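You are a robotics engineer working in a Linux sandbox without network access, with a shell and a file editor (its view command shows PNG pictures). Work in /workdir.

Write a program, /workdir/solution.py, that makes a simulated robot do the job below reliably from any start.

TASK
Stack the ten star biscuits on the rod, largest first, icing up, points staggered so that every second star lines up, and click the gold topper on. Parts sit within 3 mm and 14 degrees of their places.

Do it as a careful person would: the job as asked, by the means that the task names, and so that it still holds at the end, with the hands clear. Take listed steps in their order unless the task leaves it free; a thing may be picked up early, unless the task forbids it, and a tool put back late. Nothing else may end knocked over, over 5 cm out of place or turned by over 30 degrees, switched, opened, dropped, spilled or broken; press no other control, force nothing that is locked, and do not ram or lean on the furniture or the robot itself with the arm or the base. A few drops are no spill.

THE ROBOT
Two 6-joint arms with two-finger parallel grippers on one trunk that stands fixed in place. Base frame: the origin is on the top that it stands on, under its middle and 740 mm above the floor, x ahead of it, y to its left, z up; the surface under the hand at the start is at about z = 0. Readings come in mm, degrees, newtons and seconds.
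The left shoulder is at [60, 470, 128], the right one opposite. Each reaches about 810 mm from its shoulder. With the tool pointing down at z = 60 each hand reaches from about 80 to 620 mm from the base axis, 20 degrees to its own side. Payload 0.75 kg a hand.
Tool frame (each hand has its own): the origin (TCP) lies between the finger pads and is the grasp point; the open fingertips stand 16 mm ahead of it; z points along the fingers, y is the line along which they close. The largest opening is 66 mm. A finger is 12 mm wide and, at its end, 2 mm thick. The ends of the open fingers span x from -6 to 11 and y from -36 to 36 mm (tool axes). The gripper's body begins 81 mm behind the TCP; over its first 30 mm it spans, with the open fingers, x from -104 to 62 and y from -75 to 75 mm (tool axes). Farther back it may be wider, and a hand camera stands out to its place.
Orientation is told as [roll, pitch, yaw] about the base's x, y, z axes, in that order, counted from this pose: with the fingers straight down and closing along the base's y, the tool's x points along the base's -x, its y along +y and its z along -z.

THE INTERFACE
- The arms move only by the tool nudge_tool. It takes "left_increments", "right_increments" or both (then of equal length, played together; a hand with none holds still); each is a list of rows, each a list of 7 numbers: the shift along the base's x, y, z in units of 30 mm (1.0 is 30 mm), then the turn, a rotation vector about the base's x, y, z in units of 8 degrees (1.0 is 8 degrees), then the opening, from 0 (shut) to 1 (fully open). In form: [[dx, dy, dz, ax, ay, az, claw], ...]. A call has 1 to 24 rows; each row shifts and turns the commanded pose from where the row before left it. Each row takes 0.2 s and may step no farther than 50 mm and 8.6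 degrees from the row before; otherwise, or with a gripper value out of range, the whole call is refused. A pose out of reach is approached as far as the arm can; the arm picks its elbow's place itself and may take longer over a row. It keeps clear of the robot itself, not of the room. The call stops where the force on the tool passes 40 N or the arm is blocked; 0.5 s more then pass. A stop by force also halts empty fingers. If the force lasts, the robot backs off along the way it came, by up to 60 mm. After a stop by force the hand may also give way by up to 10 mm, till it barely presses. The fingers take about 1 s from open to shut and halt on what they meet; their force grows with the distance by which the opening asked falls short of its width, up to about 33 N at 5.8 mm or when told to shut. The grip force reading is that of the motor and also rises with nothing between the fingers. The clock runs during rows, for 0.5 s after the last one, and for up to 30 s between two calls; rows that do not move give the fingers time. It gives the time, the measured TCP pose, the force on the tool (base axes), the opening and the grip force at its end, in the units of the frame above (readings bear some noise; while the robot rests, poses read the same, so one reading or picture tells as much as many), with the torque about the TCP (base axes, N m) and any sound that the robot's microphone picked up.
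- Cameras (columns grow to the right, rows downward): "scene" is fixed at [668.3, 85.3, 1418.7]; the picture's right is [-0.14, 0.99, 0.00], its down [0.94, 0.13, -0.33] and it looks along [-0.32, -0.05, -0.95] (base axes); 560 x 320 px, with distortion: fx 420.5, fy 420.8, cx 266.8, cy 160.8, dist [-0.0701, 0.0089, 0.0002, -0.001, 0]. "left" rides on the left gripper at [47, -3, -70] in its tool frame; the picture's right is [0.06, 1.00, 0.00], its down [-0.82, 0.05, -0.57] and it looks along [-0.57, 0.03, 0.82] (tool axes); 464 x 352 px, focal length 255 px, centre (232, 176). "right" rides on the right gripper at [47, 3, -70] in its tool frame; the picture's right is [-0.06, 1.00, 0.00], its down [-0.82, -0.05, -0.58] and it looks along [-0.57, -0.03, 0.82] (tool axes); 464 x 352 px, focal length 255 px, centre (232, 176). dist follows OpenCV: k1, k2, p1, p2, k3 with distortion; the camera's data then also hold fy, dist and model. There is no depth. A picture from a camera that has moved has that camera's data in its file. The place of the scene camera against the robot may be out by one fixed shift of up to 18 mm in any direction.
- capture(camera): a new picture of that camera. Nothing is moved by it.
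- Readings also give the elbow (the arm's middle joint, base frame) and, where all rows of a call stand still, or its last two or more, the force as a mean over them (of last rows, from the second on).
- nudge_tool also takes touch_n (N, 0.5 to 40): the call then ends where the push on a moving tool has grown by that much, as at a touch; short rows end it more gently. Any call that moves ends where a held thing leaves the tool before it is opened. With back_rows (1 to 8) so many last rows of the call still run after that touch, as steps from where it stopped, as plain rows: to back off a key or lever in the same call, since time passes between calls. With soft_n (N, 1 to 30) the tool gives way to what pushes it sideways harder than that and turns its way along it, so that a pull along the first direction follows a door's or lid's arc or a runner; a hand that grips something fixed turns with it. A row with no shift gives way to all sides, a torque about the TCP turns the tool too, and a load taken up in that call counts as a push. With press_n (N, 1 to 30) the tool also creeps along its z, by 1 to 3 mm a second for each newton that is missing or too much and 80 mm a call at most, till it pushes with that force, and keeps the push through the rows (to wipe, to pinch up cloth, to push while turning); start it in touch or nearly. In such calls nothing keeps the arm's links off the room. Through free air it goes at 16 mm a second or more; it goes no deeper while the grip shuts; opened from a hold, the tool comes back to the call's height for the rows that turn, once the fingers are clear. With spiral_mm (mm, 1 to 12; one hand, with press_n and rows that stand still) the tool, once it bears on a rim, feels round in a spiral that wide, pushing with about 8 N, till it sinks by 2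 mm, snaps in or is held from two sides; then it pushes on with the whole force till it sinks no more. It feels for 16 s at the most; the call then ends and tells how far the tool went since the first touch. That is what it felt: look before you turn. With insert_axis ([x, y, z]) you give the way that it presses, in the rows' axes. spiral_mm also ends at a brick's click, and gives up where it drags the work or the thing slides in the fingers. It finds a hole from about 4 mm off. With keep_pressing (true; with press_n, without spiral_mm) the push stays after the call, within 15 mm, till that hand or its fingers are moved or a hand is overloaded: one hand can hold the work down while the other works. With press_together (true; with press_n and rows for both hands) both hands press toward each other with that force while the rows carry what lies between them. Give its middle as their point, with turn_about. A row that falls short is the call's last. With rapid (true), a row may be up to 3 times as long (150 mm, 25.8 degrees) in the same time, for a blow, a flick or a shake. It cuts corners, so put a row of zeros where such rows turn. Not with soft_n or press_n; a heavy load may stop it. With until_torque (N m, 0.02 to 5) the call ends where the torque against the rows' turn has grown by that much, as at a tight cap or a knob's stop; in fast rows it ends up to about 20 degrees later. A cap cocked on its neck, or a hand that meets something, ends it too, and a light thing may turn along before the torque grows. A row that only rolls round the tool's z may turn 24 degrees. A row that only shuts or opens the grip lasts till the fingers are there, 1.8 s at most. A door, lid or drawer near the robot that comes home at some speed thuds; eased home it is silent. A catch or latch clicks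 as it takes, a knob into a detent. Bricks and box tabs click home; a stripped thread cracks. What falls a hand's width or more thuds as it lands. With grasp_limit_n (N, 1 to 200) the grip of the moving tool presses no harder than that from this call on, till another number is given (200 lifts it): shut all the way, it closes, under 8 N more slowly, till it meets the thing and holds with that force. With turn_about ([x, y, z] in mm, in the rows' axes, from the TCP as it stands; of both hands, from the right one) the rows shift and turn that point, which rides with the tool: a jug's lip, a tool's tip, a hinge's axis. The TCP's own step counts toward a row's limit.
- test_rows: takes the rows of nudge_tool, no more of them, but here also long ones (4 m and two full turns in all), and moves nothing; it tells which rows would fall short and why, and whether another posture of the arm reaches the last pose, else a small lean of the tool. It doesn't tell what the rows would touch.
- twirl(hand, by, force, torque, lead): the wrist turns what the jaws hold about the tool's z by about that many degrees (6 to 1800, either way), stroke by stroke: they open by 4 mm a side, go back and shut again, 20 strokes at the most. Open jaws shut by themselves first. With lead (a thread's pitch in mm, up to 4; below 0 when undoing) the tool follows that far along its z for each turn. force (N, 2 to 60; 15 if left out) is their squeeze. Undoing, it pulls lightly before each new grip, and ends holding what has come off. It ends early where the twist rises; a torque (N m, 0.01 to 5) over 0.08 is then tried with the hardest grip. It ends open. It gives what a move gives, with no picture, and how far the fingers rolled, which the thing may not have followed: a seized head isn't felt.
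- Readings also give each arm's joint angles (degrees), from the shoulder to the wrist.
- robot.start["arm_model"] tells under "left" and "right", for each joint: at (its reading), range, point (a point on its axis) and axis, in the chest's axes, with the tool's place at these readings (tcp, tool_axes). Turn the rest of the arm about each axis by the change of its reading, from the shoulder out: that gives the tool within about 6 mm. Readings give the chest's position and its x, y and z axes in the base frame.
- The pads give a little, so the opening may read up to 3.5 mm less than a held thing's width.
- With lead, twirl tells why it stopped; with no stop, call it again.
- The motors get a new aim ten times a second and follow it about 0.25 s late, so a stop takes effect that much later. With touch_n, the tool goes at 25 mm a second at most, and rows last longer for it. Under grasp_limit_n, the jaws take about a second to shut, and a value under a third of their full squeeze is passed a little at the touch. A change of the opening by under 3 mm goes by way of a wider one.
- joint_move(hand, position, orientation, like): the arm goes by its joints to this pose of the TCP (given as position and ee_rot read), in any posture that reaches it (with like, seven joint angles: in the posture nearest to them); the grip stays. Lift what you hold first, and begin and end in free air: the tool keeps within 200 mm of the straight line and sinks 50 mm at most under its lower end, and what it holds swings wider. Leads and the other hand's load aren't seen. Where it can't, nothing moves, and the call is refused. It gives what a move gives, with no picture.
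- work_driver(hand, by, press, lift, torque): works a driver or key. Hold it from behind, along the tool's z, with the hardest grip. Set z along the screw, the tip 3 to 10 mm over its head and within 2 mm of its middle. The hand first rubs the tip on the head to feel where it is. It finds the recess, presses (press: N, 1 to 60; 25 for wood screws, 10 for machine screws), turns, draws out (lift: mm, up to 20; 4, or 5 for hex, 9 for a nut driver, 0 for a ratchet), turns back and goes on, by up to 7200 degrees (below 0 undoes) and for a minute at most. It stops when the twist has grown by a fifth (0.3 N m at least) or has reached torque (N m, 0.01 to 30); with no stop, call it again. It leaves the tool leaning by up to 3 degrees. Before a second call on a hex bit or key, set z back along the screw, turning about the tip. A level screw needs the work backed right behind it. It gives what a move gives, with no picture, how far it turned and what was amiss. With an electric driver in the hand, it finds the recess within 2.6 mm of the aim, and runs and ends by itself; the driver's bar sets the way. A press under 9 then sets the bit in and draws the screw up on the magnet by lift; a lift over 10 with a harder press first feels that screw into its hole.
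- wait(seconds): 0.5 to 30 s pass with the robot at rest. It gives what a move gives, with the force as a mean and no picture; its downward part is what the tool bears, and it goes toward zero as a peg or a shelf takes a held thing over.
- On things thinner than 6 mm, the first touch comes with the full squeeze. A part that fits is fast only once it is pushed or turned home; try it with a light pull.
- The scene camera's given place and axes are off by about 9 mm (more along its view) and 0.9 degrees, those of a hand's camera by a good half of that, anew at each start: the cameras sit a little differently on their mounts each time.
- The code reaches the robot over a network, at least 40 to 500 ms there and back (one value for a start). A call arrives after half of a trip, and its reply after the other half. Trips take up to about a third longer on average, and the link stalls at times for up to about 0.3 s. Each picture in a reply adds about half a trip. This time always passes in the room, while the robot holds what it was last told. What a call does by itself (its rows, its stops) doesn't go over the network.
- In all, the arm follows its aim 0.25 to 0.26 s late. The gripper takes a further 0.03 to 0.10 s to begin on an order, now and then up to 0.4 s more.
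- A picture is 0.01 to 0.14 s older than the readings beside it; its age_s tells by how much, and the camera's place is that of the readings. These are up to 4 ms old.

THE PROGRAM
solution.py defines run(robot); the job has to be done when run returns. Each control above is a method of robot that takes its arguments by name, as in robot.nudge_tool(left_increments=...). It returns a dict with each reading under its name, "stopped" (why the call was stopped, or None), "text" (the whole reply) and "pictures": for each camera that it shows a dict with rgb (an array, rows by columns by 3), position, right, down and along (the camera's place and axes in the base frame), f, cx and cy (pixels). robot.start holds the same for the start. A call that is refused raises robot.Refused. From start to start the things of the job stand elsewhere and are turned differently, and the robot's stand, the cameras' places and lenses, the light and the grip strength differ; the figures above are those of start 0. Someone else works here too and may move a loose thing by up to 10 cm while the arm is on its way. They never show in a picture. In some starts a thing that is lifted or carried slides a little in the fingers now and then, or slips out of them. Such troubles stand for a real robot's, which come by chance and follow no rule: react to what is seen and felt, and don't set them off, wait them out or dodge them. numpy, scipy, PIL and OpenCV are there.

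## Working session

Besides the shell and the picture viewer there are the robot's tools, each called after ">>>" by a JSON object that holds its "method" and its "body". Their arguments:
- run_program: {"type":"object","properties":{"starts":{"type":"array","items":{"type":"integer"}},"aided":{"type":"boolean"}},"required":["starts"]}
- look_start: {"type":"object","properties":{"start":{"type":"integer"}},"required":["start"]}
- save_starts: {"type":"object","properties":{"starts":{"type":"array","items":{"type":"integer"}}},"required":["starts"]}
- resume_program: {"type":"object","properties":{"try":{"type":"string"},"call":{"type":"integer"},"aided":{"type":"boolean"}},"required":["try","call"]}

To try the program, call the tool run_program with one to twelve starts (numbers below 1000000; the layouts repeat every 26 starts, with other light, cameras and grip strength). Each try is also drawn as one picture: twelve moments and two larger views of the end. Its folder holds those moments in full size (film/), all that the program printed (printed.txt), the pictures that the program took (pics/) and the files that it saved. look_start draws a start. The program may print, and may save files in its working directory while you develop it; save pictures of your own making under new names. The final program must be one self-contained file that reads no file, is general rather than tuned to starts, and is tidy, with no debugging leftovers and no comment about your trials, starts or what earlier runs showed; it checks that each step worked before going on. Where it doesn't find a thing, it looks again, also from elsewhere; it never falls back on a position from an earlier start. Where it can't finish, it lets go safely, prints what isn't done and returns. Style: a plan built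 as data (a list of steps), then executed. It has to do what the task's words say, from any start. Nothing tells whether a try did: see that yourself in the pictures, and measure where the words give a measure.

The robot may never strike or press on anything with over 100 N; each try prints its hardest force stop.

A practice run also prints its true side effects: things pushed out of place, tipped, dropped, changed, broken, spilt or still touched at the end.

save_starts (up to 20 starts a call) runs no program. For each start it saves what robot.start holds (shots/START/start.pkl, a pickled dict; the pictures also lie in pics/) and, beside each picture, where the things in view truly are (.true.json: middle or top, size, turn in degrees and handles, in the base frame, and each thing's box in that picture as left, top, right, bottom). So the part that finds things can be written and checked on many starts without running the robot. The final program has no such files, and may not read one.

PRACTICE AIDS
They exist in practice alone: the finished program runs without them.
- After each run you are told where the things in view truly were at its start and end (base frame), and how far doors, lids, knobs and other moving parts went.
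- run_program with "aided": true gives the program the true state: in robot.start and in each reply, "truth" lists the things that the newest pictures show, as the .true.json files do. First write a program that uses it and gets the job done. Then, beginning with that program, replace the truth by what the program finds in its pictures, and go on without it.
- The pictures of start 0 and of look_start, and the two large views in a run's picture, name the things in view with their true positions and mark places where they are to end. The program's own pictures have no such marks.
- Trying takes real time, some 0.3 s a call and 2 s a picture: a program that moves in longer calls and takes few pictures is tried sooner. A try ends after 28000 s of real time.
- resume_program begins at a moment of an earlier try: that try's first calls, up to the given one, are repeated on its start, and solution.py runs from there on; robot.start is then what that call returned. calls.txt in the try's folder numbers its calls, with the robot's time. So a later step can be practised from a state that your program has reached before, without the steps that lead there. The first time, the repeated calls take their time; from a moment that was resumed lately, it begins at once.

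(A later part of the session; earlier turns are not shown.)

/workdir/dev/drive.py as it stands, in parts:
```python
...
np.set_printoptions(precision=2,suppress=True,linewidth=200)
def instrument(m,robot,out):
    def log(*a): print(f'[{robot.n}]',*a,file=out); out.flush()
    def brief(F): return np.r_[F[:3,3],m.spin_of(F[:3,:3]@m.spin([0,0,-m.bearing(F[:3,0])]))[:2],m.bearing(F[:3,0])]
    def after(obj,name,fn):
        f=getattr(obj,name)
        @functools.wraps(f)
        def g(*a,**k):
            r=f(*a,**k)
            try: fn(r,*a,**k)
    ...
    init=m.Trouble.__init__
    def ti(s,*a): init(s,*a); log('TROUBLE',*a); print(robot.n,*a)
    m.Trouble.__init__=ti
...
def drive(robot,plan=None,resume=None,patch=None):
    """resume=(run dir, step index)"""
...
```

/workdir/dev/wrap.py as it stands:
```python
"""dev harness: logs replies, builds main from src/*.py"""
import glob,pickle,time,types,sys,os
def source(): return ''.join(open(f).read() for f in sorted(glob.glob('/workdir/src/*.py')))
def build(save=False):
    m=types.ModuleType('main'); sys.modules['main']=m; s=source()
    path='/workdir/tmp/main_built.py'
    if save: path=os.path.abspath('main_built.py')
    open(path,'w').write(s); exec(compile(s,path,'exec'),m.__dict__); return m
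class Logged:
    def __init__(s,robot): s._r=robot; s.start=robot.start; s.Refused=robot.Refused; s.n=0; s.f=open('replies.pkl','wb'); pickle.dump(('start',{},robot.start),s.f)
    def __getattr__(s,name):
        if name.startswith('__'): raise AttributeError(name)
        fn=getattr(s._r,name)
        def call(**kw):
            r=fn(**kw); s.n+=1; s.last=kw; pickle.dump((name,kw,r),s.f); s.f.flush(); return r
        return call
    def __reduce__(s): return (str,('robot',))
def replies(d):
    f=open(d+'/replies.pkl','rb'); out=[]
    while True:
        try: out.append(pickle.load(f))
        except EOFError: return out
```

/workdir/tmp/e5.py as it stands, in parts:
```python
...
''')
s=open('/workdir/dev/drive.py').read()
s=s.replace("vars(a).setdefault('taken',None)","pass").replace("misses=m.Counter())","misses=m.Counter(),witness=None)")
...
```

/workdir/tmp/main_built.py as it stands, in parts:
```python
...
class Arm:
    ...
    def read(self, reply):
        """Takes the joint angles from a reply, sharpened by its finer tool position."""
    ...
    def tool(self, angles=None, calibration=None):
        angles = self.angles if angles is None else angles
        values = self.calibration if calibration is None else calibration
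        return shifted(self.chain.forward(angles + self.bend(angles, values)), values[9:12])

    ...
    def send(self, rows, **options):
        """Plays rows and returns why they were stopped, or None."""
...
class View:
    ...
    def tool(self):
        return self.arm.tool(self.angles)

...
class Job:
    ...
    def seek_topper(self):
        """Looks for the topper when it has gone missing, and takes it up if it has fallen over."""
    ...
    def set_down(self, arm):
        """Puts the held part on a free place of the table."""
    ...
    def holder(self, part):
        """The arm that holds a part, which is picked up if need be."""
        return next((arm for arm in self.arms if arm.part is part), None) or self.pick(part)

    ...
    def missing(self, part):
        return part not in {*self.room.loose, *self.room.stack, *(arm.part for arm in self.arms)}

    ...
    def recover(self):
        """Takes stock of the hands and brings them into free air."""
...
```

```bash
cd /workdir && cat > dev/topdrop.py <<'EOF'
"""rig: drops the topper again and again and has it stood up"""
import numpy as np
def plan(seed,count):
    def make(m):
        rng=np.random.default_rng(seed)
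        def upright(job):
            if job.missing(job.topper): job.seek_topper()
            if job.topper.upturned:
                job.set_down(job.holder(job.topper)); job.topper.upturned=False; m.log('STOOD')
            job.holder(job.topper)
        def up(job):
            try: upright(job)
            except m.Trouble: raise
            except Exception:
                import traceback; m.log('BUG',traceback.format_exc()); print('BUG'); raise
        m.Job.upright=up
        def drop(job):
            arm=job.holder(job.topper); n=8
            d=job.room.tip-arm.tool()[:3,3]; d=d[:2]/np.linalg.norm(d[:2])*rng.uniform(-40,40)+rng.normal(0,25,2); h=rng.choice([0,20,60,130])
            c=(arm.width+14)/66
            arm.send([[0,0,h/30/4,0,0,0,0]]*4+[[d[0]/30/n,d[1]/30/n,0,*rng.normal(0,0.2,3),0 if j<3 else c] for j in range(n)]+[[0]*6+[c]]*3); arm.claw=c; arm.lag[:]=0
            m.log('DROP',h); job.recover()
        return [('survey',),('upright',)]+[(drop,),('upright',)]*count
    return make
EOF
cat > solution.py <<'EOF'
import sys; sys.path.insert(0,'/workdir/dev'); import drive, topdrop
def run(robot):
    s=round(robot.start['left_position'][0]*10+robot.start['left_position'][1]*70)
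    drive.drive(robot,plan=topdrop.plan(s,4))
EOF
python - <<'EOF'
s=open('/workdir/dev/drive.py').read()
s=s.replace("log('TROUBLE',*a); print(robot.n,*a)","log('TROUBLE',*a); print(robot.n,str(a[0])[:40]) if QUIET[0]<6 else None; QUIET[0]+=1").replace("def instrument(","QUIET=[0]\ndef instrument(")
open('/workdir/dev/drive.py','w').write(s)
EOF
```

```text
(no output)
```

>>> {"method": "run_program", "body": {"starts": [133,134,135,136,137,138], "aided": true}}

```text
start 133: the program ran to its end; ended at 1752 s after 855 calls; force stops 0; side effects: st top is still touched; picture: runs/059_start133/film.png
truly, at the start (base frame, mm): biscuit tree stand middle [185.0, 23.0, 77.0], turned 35.0 degrees; iced star biscuit middle [116.0, -271.0, 6.0], turned -100.0 degrees; iced star biscuit middle [321.0, 460.0, 6.0], turned -76.0 degrees; iced star biscuit middle [446.0, 295.0, 6.0], turned -125.0 degrees; iced star biscuit middle [521.0, -113.0, 6.0], turned -3.0 degrees; iced star biscuit middle [265.0, 264.0, 6.0], turned -176.0 degrees; iced star biscuit middle [346.0, -169.0, 6.0], turned -139.0 degrees; iced star biscuit middle [512.0, 56.0, 6.0], turned 71.0 degrees; iced star biscuit middle [282.0, -407.0, 6.0], turned -112.0 degrees; iced star biscuit middle [400.0, -65.0, 6.0], turned -21.0 degrees; iced star biscuit middle [403.0, -312.0, 6.0], turned 47.0 degrees; star topper middle [256.0, -207.0, 23.0], turned -47.0 degrees
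truly, at the end (base frame, mm): biscuit tree stand middle [185.0, 23.0, 77.0], turned 35.0 degrees; iced star biscuit middle [116.0, -271.0, 6.0], turned -100.0 degrees; iced star biscuit middle [321.0, 460.0, 6.0], turned -76.0 degrees; iced star biscuit middle [446.0, 295.0, 6.0], turned -125.0 degrees; iced star biscuit middle [520.0, -114.0, 6.0], turned -1.0 degrees; iced star biscuit middle [265.0, 264.0, 6.0], turned -176.0 degrees; iced star biscuit middle [346.0, -169.0, 6.0], turned -139.0 degrees; iced star biscuit middle [512.0, 56.0, 6.0], turned 71.0 degrees; iced star biscuit middle [282.0, -407.0, 6.0], turned -112.0 degrees; iced star biscuit middle [400.0, -65.0, 6.0], turned -21.0 degrees; iced star biscuit middle [403.0, -312.0, 6.0], turned 47.0 degrees; star topper middle [384.0, 0.0, 68.0], turned -59.0 degrees
84 the topper did not lie free
104 the topper did not lie free
140 the topper is not where it was
201 the topper did not lie free
217 the topper did not lie free
233 the topper did not lie free

start 134: the program ran to its end; ended at 344 s after 155 calls; force stops 0; side effects: st top is still touched; picture: runs/059_start134/film.png
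truly, at the start (base frame, mm): biscuit tree stand middle [210.0, -28.0, 77.0], turned -8.0 degrees; iced star biscuit middle [83.0, -193.0, 6.0], turned 173.0 degrees; iced star biscuit middle [280.0, 143.0, 6.0], turned -152.0 degrees; iced star biscuit middle [460.0, 311.0, 6.0], turned 34.0 degrees; iced star biscuit middle [486.0, -70.0, 6.0], turned -110.0 degrees; iced star biscuit middle [134.0, 346.0, 6.0], turned 2.0 degrees; iced star biscuit middle [333.0, -356.0, 6.0], turned 98.0 degrees; iced star biscuit middle [504.0, 179.0, 6.0], turned 28.0 degrees; iced star biscuit middle [196.0, -241.0, 6.0], turned 170.0 degrees; iced star biscuit middle [368.0, -58.0, 6.0], turned 4.0 degrees; iced star biscuit middle [417.0, 77.0, 6.0], turned 159.0 degrees; star topper middle [187.0, -176.0, 23.0], turned 154.0 degrees
truly, at the end (base frame, mm): biscuit tree stand middle [210.0, -28.0, 77.0], turned -8.0 degrees; iced star biscuit middle [83.0, -193.0, 6.0], turned 173.0 degrees; iced star biscuit middle [280.0, 143.0, 6.0], turned -152.0 degrees; iced star biscuit middle [460.0, 311.0, 6.0], turned 34.0 degrees; iced star biscuit middle [486.0, -70.0, 6.0], turned -110.0 degrees; iced star biscuit middle [134.0, 346.0, 6.0], turned 2.0 degrees; iced star biscuit middle [333.0, -356.0, 6.0], turned 98.0 degrees; iced star biscuit middle [504.0, 179.0, 6.0], turned 28.0 degrees; iced star biscuit middle [196.0, -241.0, 6.0], turned 170.0 degrees; iced star biscuit middle [368.0, -58.0, 6.0], turned 4.0 degrees; iced star biscuit middle [417.0, 77.0, 6.0], turned 159.0 degrees; star topper middle [261.0, -112.0, 170.0], turned -33.0 degrees
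78 the topper did not lie free

start 135: the program ran to its end; ended at 496 s after 241 calls; force stops 1, the hardest at 52 N; side effects: st top is still touched; picture: runs/059_start135/film.png
truly, at the start (base frame, mm): biscuit tree stand middle [198.0, -62.0, 77.0], turned -96.0 degrees; iced star biscuit middle [238.0, -452.0, 6.0], turned -41.0 degrees; iced star biscuit middle [180.0, 109.0, 6.0], turned 123.0 degrees; iced star biscuit middle [250.0, 403.0, 6.0], turned 71.0 degrees; iced star biscuit middle [510.0, -118.0, 6.0], turned 151.0 degrees; iced star biscuit middle [55.0, 270.0, 6.0], turned 42.0 degrees; iced star biscuit middle [370.0, -141.0, 6.0], turned 149.0 degrees; iced star biscuit middle [451.0, 68.0, 6.0], turned 48.0 degrees; iced star biscuit middle [438.0, -290.0, 6.0], turned -116.0 degrees; iced star biscuit middle [326.0, 232.0, 6.0], turned 26.0 degrees; iced star biscuit middle [319.0, 66.0, 6.0], turned -96.0 degrees; star topper middle [194.0, -271.0, 23.0], turned 97.0 degrees
truly, at the end (base frame, mm): biscuit tree stand middle [198.0, -62.0, 77.0], turned -96.0 degrees; iced star biscuit middle [238.0, -452.0, 6.0], turned -41.0 degrees; iced star biscuit middle [180.0, 109.0, 6.0], turned 123.0 degrees; iced star biscuit middle [250.0, 403.0, 6.0], turned 71.0 degrees; iced star biscuit middle [510.0, -118.0, 6.0], turned 151.0 degrees; iced star biscuit middle [55.0, 270.0, 6.0], turned 42.0 degrees; iced star biscuit middle [370.0, -141.0, 6.0], turned 149.0 degrees; iced star biscuit middle [451.0, 68.0, 6.0], turned 48.0 degrees; iced star biscuit middle [438.0, -290.0, 6.0], turned -116.0 degrees; iced star biscuit middle [326.0, 232.0, 6.0], turned 26.0 degrees; iced star biscuit middle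 [319.0, 66.0, 6.0], turned -96.0 degrees; star topper middle [180.0, -202.0, 70.0], turned -107.0 degrees
162 the right arm was stopped: stopped in ro
176 the topper did not lie free
196 the topper is not in the hand as it was

start 136: the program ran to its end; ended at 923 s after 448 calls; force stops 1, the hardest at 40 N; side effects: none; picture: runs/059_start136/film.png
truly, at the start (base frame, mm): biscuit tree stand middle [251.0, 28.0, 77.0], turned -54.0 degrees; iced star biscuit middle [39.0, -306.0, 6.0], turned 106.0 degrees; iced star biscuit middle [324.0, 225.0, 6.0], turned -177.0 degrees; iced star biscuit middle [501.0, 98.0, 6.0], turned 45.0 degrees; iced star biscuit middle [274.0, -176.0, 6.0], turned 126.0 degrees; iced star biscuit middle [177.0, 345.0, 6.0], turned -84.0 degrees; iced star biscuit middle [448.0, -322.0, 6.0], turned -67.0 degrees; iced star biscuit middle [406.0, -105.0, 6.0], turned 98.0 degrees; iced star biscuit middle [221.0, -473.0, 6.0], turned -95.0 degrees; iced star biscuit middle [214.0, 220.0, 6.0], turned -116.0 degrees; iced star biscuit middle [91.0, -18.0, 6.0], turned -98.0 degrees; star topper middle [86.0, 180.0, 23.0], turned 160.0 degrees
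truly, at the end (base frame, mm): biscuit tree stand middle [251.0, 28.0, 77.0], turned -54.0 degrees; iced star biscuit middle [39.0, -306.0, 6.0], turned 106.0 degrees; iced star biscuit middle [324.0, 225.0, 6.0], turned -177.0 degrees; iced star biscuit middle [501.0, 98.0, 6.0], turned 45.0 degrees; iced star biscuit middle [274.0, -176.0, 6.0], turned 126.0 degrees; iced star biscuit middle [177.0, 345.0, 6.0], turned -84.0 degrees; iced star biscuit middle [448.0, -322.0, 6.0], turned -67.0 degrees; iced star biscuit middle [406.0, -105.0, 6.0], turned 98.0 degrees; iced star biscuit middle [221.0, -473.0, 6.0], turned -95.0 degrees; iced star biscuit middle [214.0, 220.0, 6.0], turned -116.0 degrees; iced star biscuit middle [91.0, -18.0, 6.0], turned -98.0 degrees; star topper middle [239.0, -85.0, 8.0], turned -22.0 degrees
84 the topper is not in the hand as it was
114 the topper does not come up
142 the topper does not come up
160 the topper did not lie free
210 the topper did not lie free
224 the topper did not lie free
gave up at upright [] Trouble('the topper did not lie free')

start 137: the program ran to its end; ended at 1497 s after 741 calls; force stops 0; side effects: none; picture: runs/059_start137/film.png
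truly, at the start (base frame, mm): biscuit tree stand middle [293.0, 105.0, 77.0], turned -4.0 degrees; iced star biscuit middle [175.0, -209.0, 6.0], turned 14.0 degrees; iced star biscuit middle [64.0, 208.0, 6.0], turned -99.0 degrees; iced star biscuit middle [472.0, 367.0, 6.0], turned -144.0 degrees; iced star biscuit middle [530.0, -104.0, 6.0], turned 111.0 degrees; iced star biscuit middle [301.0, 340.0, 6.0], turned 109.0 degrees; iced star biscuit middle [347.0, -61.0, 6.0], turned -151.0 degrees; iced star biscuit middle [435.0, 65.0, 6.0], turned 10.0 degrees; iced star biscuit middle [348.0, -167.0, 6.0], turned -81.0 degrees; iced star biscuit middle [463.0, 246.0, 6.0], turned -124.0 degrees; iced star biscuit middle [567.0, -201.0, 6.0], turned -1.0 degrees; star topper middle [216.0, 417.0, 23.0], turned 121.0 degrees
truly, at the end (base frame, mm): biscuit tree stand middle [293.0, 105.0, 77.0], turned -4.0 degrees; iced star biscuit middle [175.0, -209.0, 6.0], turned 14.0 degrees; iced star biscuit middle [64.0, 208.0, 6.0], turned -99.0 degrees; iced star biscuit middle [472.0, 367.0, 6.0], turned -144.0 degrees; iced star biscuit middle [530.0, -104.0, 6.0], turned 111.0 degrees; iced star biscuit middle [302.0, 338.0, 6.0], turned 114.0 degrees; iced star biscuit middle [347.0, -61.0, 6.0], turned -151.0 degrees; iced star biscuit middle [435.0, 65.0, 6.0], turned 10.0 degrees; iced star biscuit middle [348.0, -167.0, 6.0], turned -81.0 degrees; iced star biscuit middle [463.0, 246.0, 6.0], turned -124.0 degrees; iced star biscuit middle [567.0, -201.0, 6.0], turned -1.0 degrees; star topper middle [243.0, 13.0, 8.0], turned 150.0 degrees
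116 the topper did not lie free
143 the topper is not in the hand as it was
174 the topper is not in the hand as it was
195 the topper is not in the hand as it was
247 the topper does not come up
271 the topper did not lie free
gave up at upright [] Trouble('the topper did not lie free')

start 138: the program ran to its end; ended at 333 s after 176 calls; force stops 0; side effects: st top is still touched; picture: runs/059_start138/film.png
truly, at the start (base frame, mm): biscuit tree stand middle [328.0, -113.0, 77.0], turned 163.0 degrees; iced star biscuit middle [107.0, -118.0, 6.0], turned 0.0 degrees; iced star biscuit middle [335.0, 56.0, 6.0], turned -87.0 degrees; iced star biscuit middle [471.0, 122.0, 6.0], turned -158.0 degrees; iced star biscuit middle [520.0, -310.0, 6.0], turned -32.0 degrees; iced star biscuit middle [161.0, 260.0, 6.0], turned -127.0 degrees; iced star biscuit middle [178.0, -342.0, 6.0], turned 80.0 degrees; iced star biscuit middle [523.0, -122.0, 6.0], turned -40.0 degrees; iced star biscuit middle [310.0, -317.0, 6.0], turned 129.0 degrees; iced star biscuit middle [348.0, 290.0, 6.0], turned 52.0 degrees; iced star biscuit middle [487.0, 12.0, 6.0], turned 15.0 degrees; star topper middle [190.0, 93.0, 23.0], turned -56.0 degrees
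truly, at the end (base frame, mm): biscuit tree stand middle [328.0, -113.0, 77.0], turned 163.0 degrees; iced star biscuit middle [107.0, -118.0, 6.0], turned 0.0 degrees; iced star biscuit middle [335.0, 56.0, 6.0], turned -87.0 degrees; iced star biscuit middle [471.0, 122.0, 6.0], turned -158.0 degrees; iced star biscuit middle [520.0, -310.0, 6.0], turned -32.0 degrees; iced star biscuit middle [161.0, 260.0, 6.0], turned -127.0 degrees; iced star biscuit middle [178.0, -342.0, 6.0], turned 80.0 degrees; iced star biscuit middle [523.0, -122.0, 6.0], turned -40.0 degrees; iced star biscuit middle [310.0, -317.0, 6.0], turned 129.0 degrees; iced star biscuit middle [348.0, 290.0, 6.0], turned 52.0 degrees; iced star biscuit middle [487.0, 12.0, 6.0], turned 15.0 degrees; star topper middle [140.0, 42.0, 63.0], turned -26.0 degrees; separator plate middle [180.0, 800.0, 24.0], turned -90.0 degrees
```

```bash
cd /workdir && ls && ls src dev tmp | head -150 && wc -l src/*
```

```text
__pycache__
dev
pics
runs
shots
solution.py
src
start0
tmp
dev:
__pycache__
ba.py
drive.py
drop.py
dry.py
ed.py
ex.py
final.sh
flip.py
joints.py
kin.py
layouts.py
lg.sh
loader.py
lt.py
mont.py
mont2.py
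off.py
probes.py
sheet.py
show.py
topdrop.py
tr.py
twist.py
util.py
wedge.py
wrap.py

src:
a_geometry.py
b_arm.py
c_vision.py
d_calibration.py
e_parts.py
f_room.py
g_job.py

tmp:
a.png
b1.py
b2.py
b3.py
b4.py
ba.pkl
below.pkl
bl.py
bl2.py
bl3.py
c1.py
cal0.pkl
cal1.pkl
cal11.pkl
cal6.pkl
cov.py
cov2.py
d1.py
d1.txt
d2.txt
dry1.txt
dry2.txt
e1.py
e10.py
e11.py
e12.py
e13.py
e14.py
e15.py
e16.py
e2.py
e3.py
e4.py
e5.py
e6.py
e7.py
e8.py
e9.py
f1.py
f2.py
f3.py
f4.py
f5.py
final_056.py
fl.py
ft.py
g1.py
g2.py
g3.py
g4.py
g5.py
h0.png
h1.png
h2.png
h3.png
hv.py
l1.py
l2.py
l3.py
l4.py
lay.png
m0.png
m1.png
m2.png
main_built.py
mem.txt
o1.pkl
o1.py
o2.py
obs.pkl
obs1.pkl
os1.py
p1.py
p2.py
pl.py
probes.txt
prof.py
q.py
r1.py
r2.py
rec.py
s1.py
s2.py
s3.py
s4.py
s5.py
src_043b
src_047
src_055
src_056
src_058
t.py
t1.py
t10.py
t11.py
t12.py
t13.py
t14.py
t15.py
t16.py
t17.py
t18.py
t19.py
t2.py
t20.py
t3.py
t4.py
t5.py
t6.py
t7.py
t8.py
   228 src/a_geometry.py
   185 src/b_arm.py
   236 src/c_vision.py
    86 src/d_calibration.py
   373 src/e_parts.py
   130 src/f_room.py
   880 src/g_job.py
  2118 total
```

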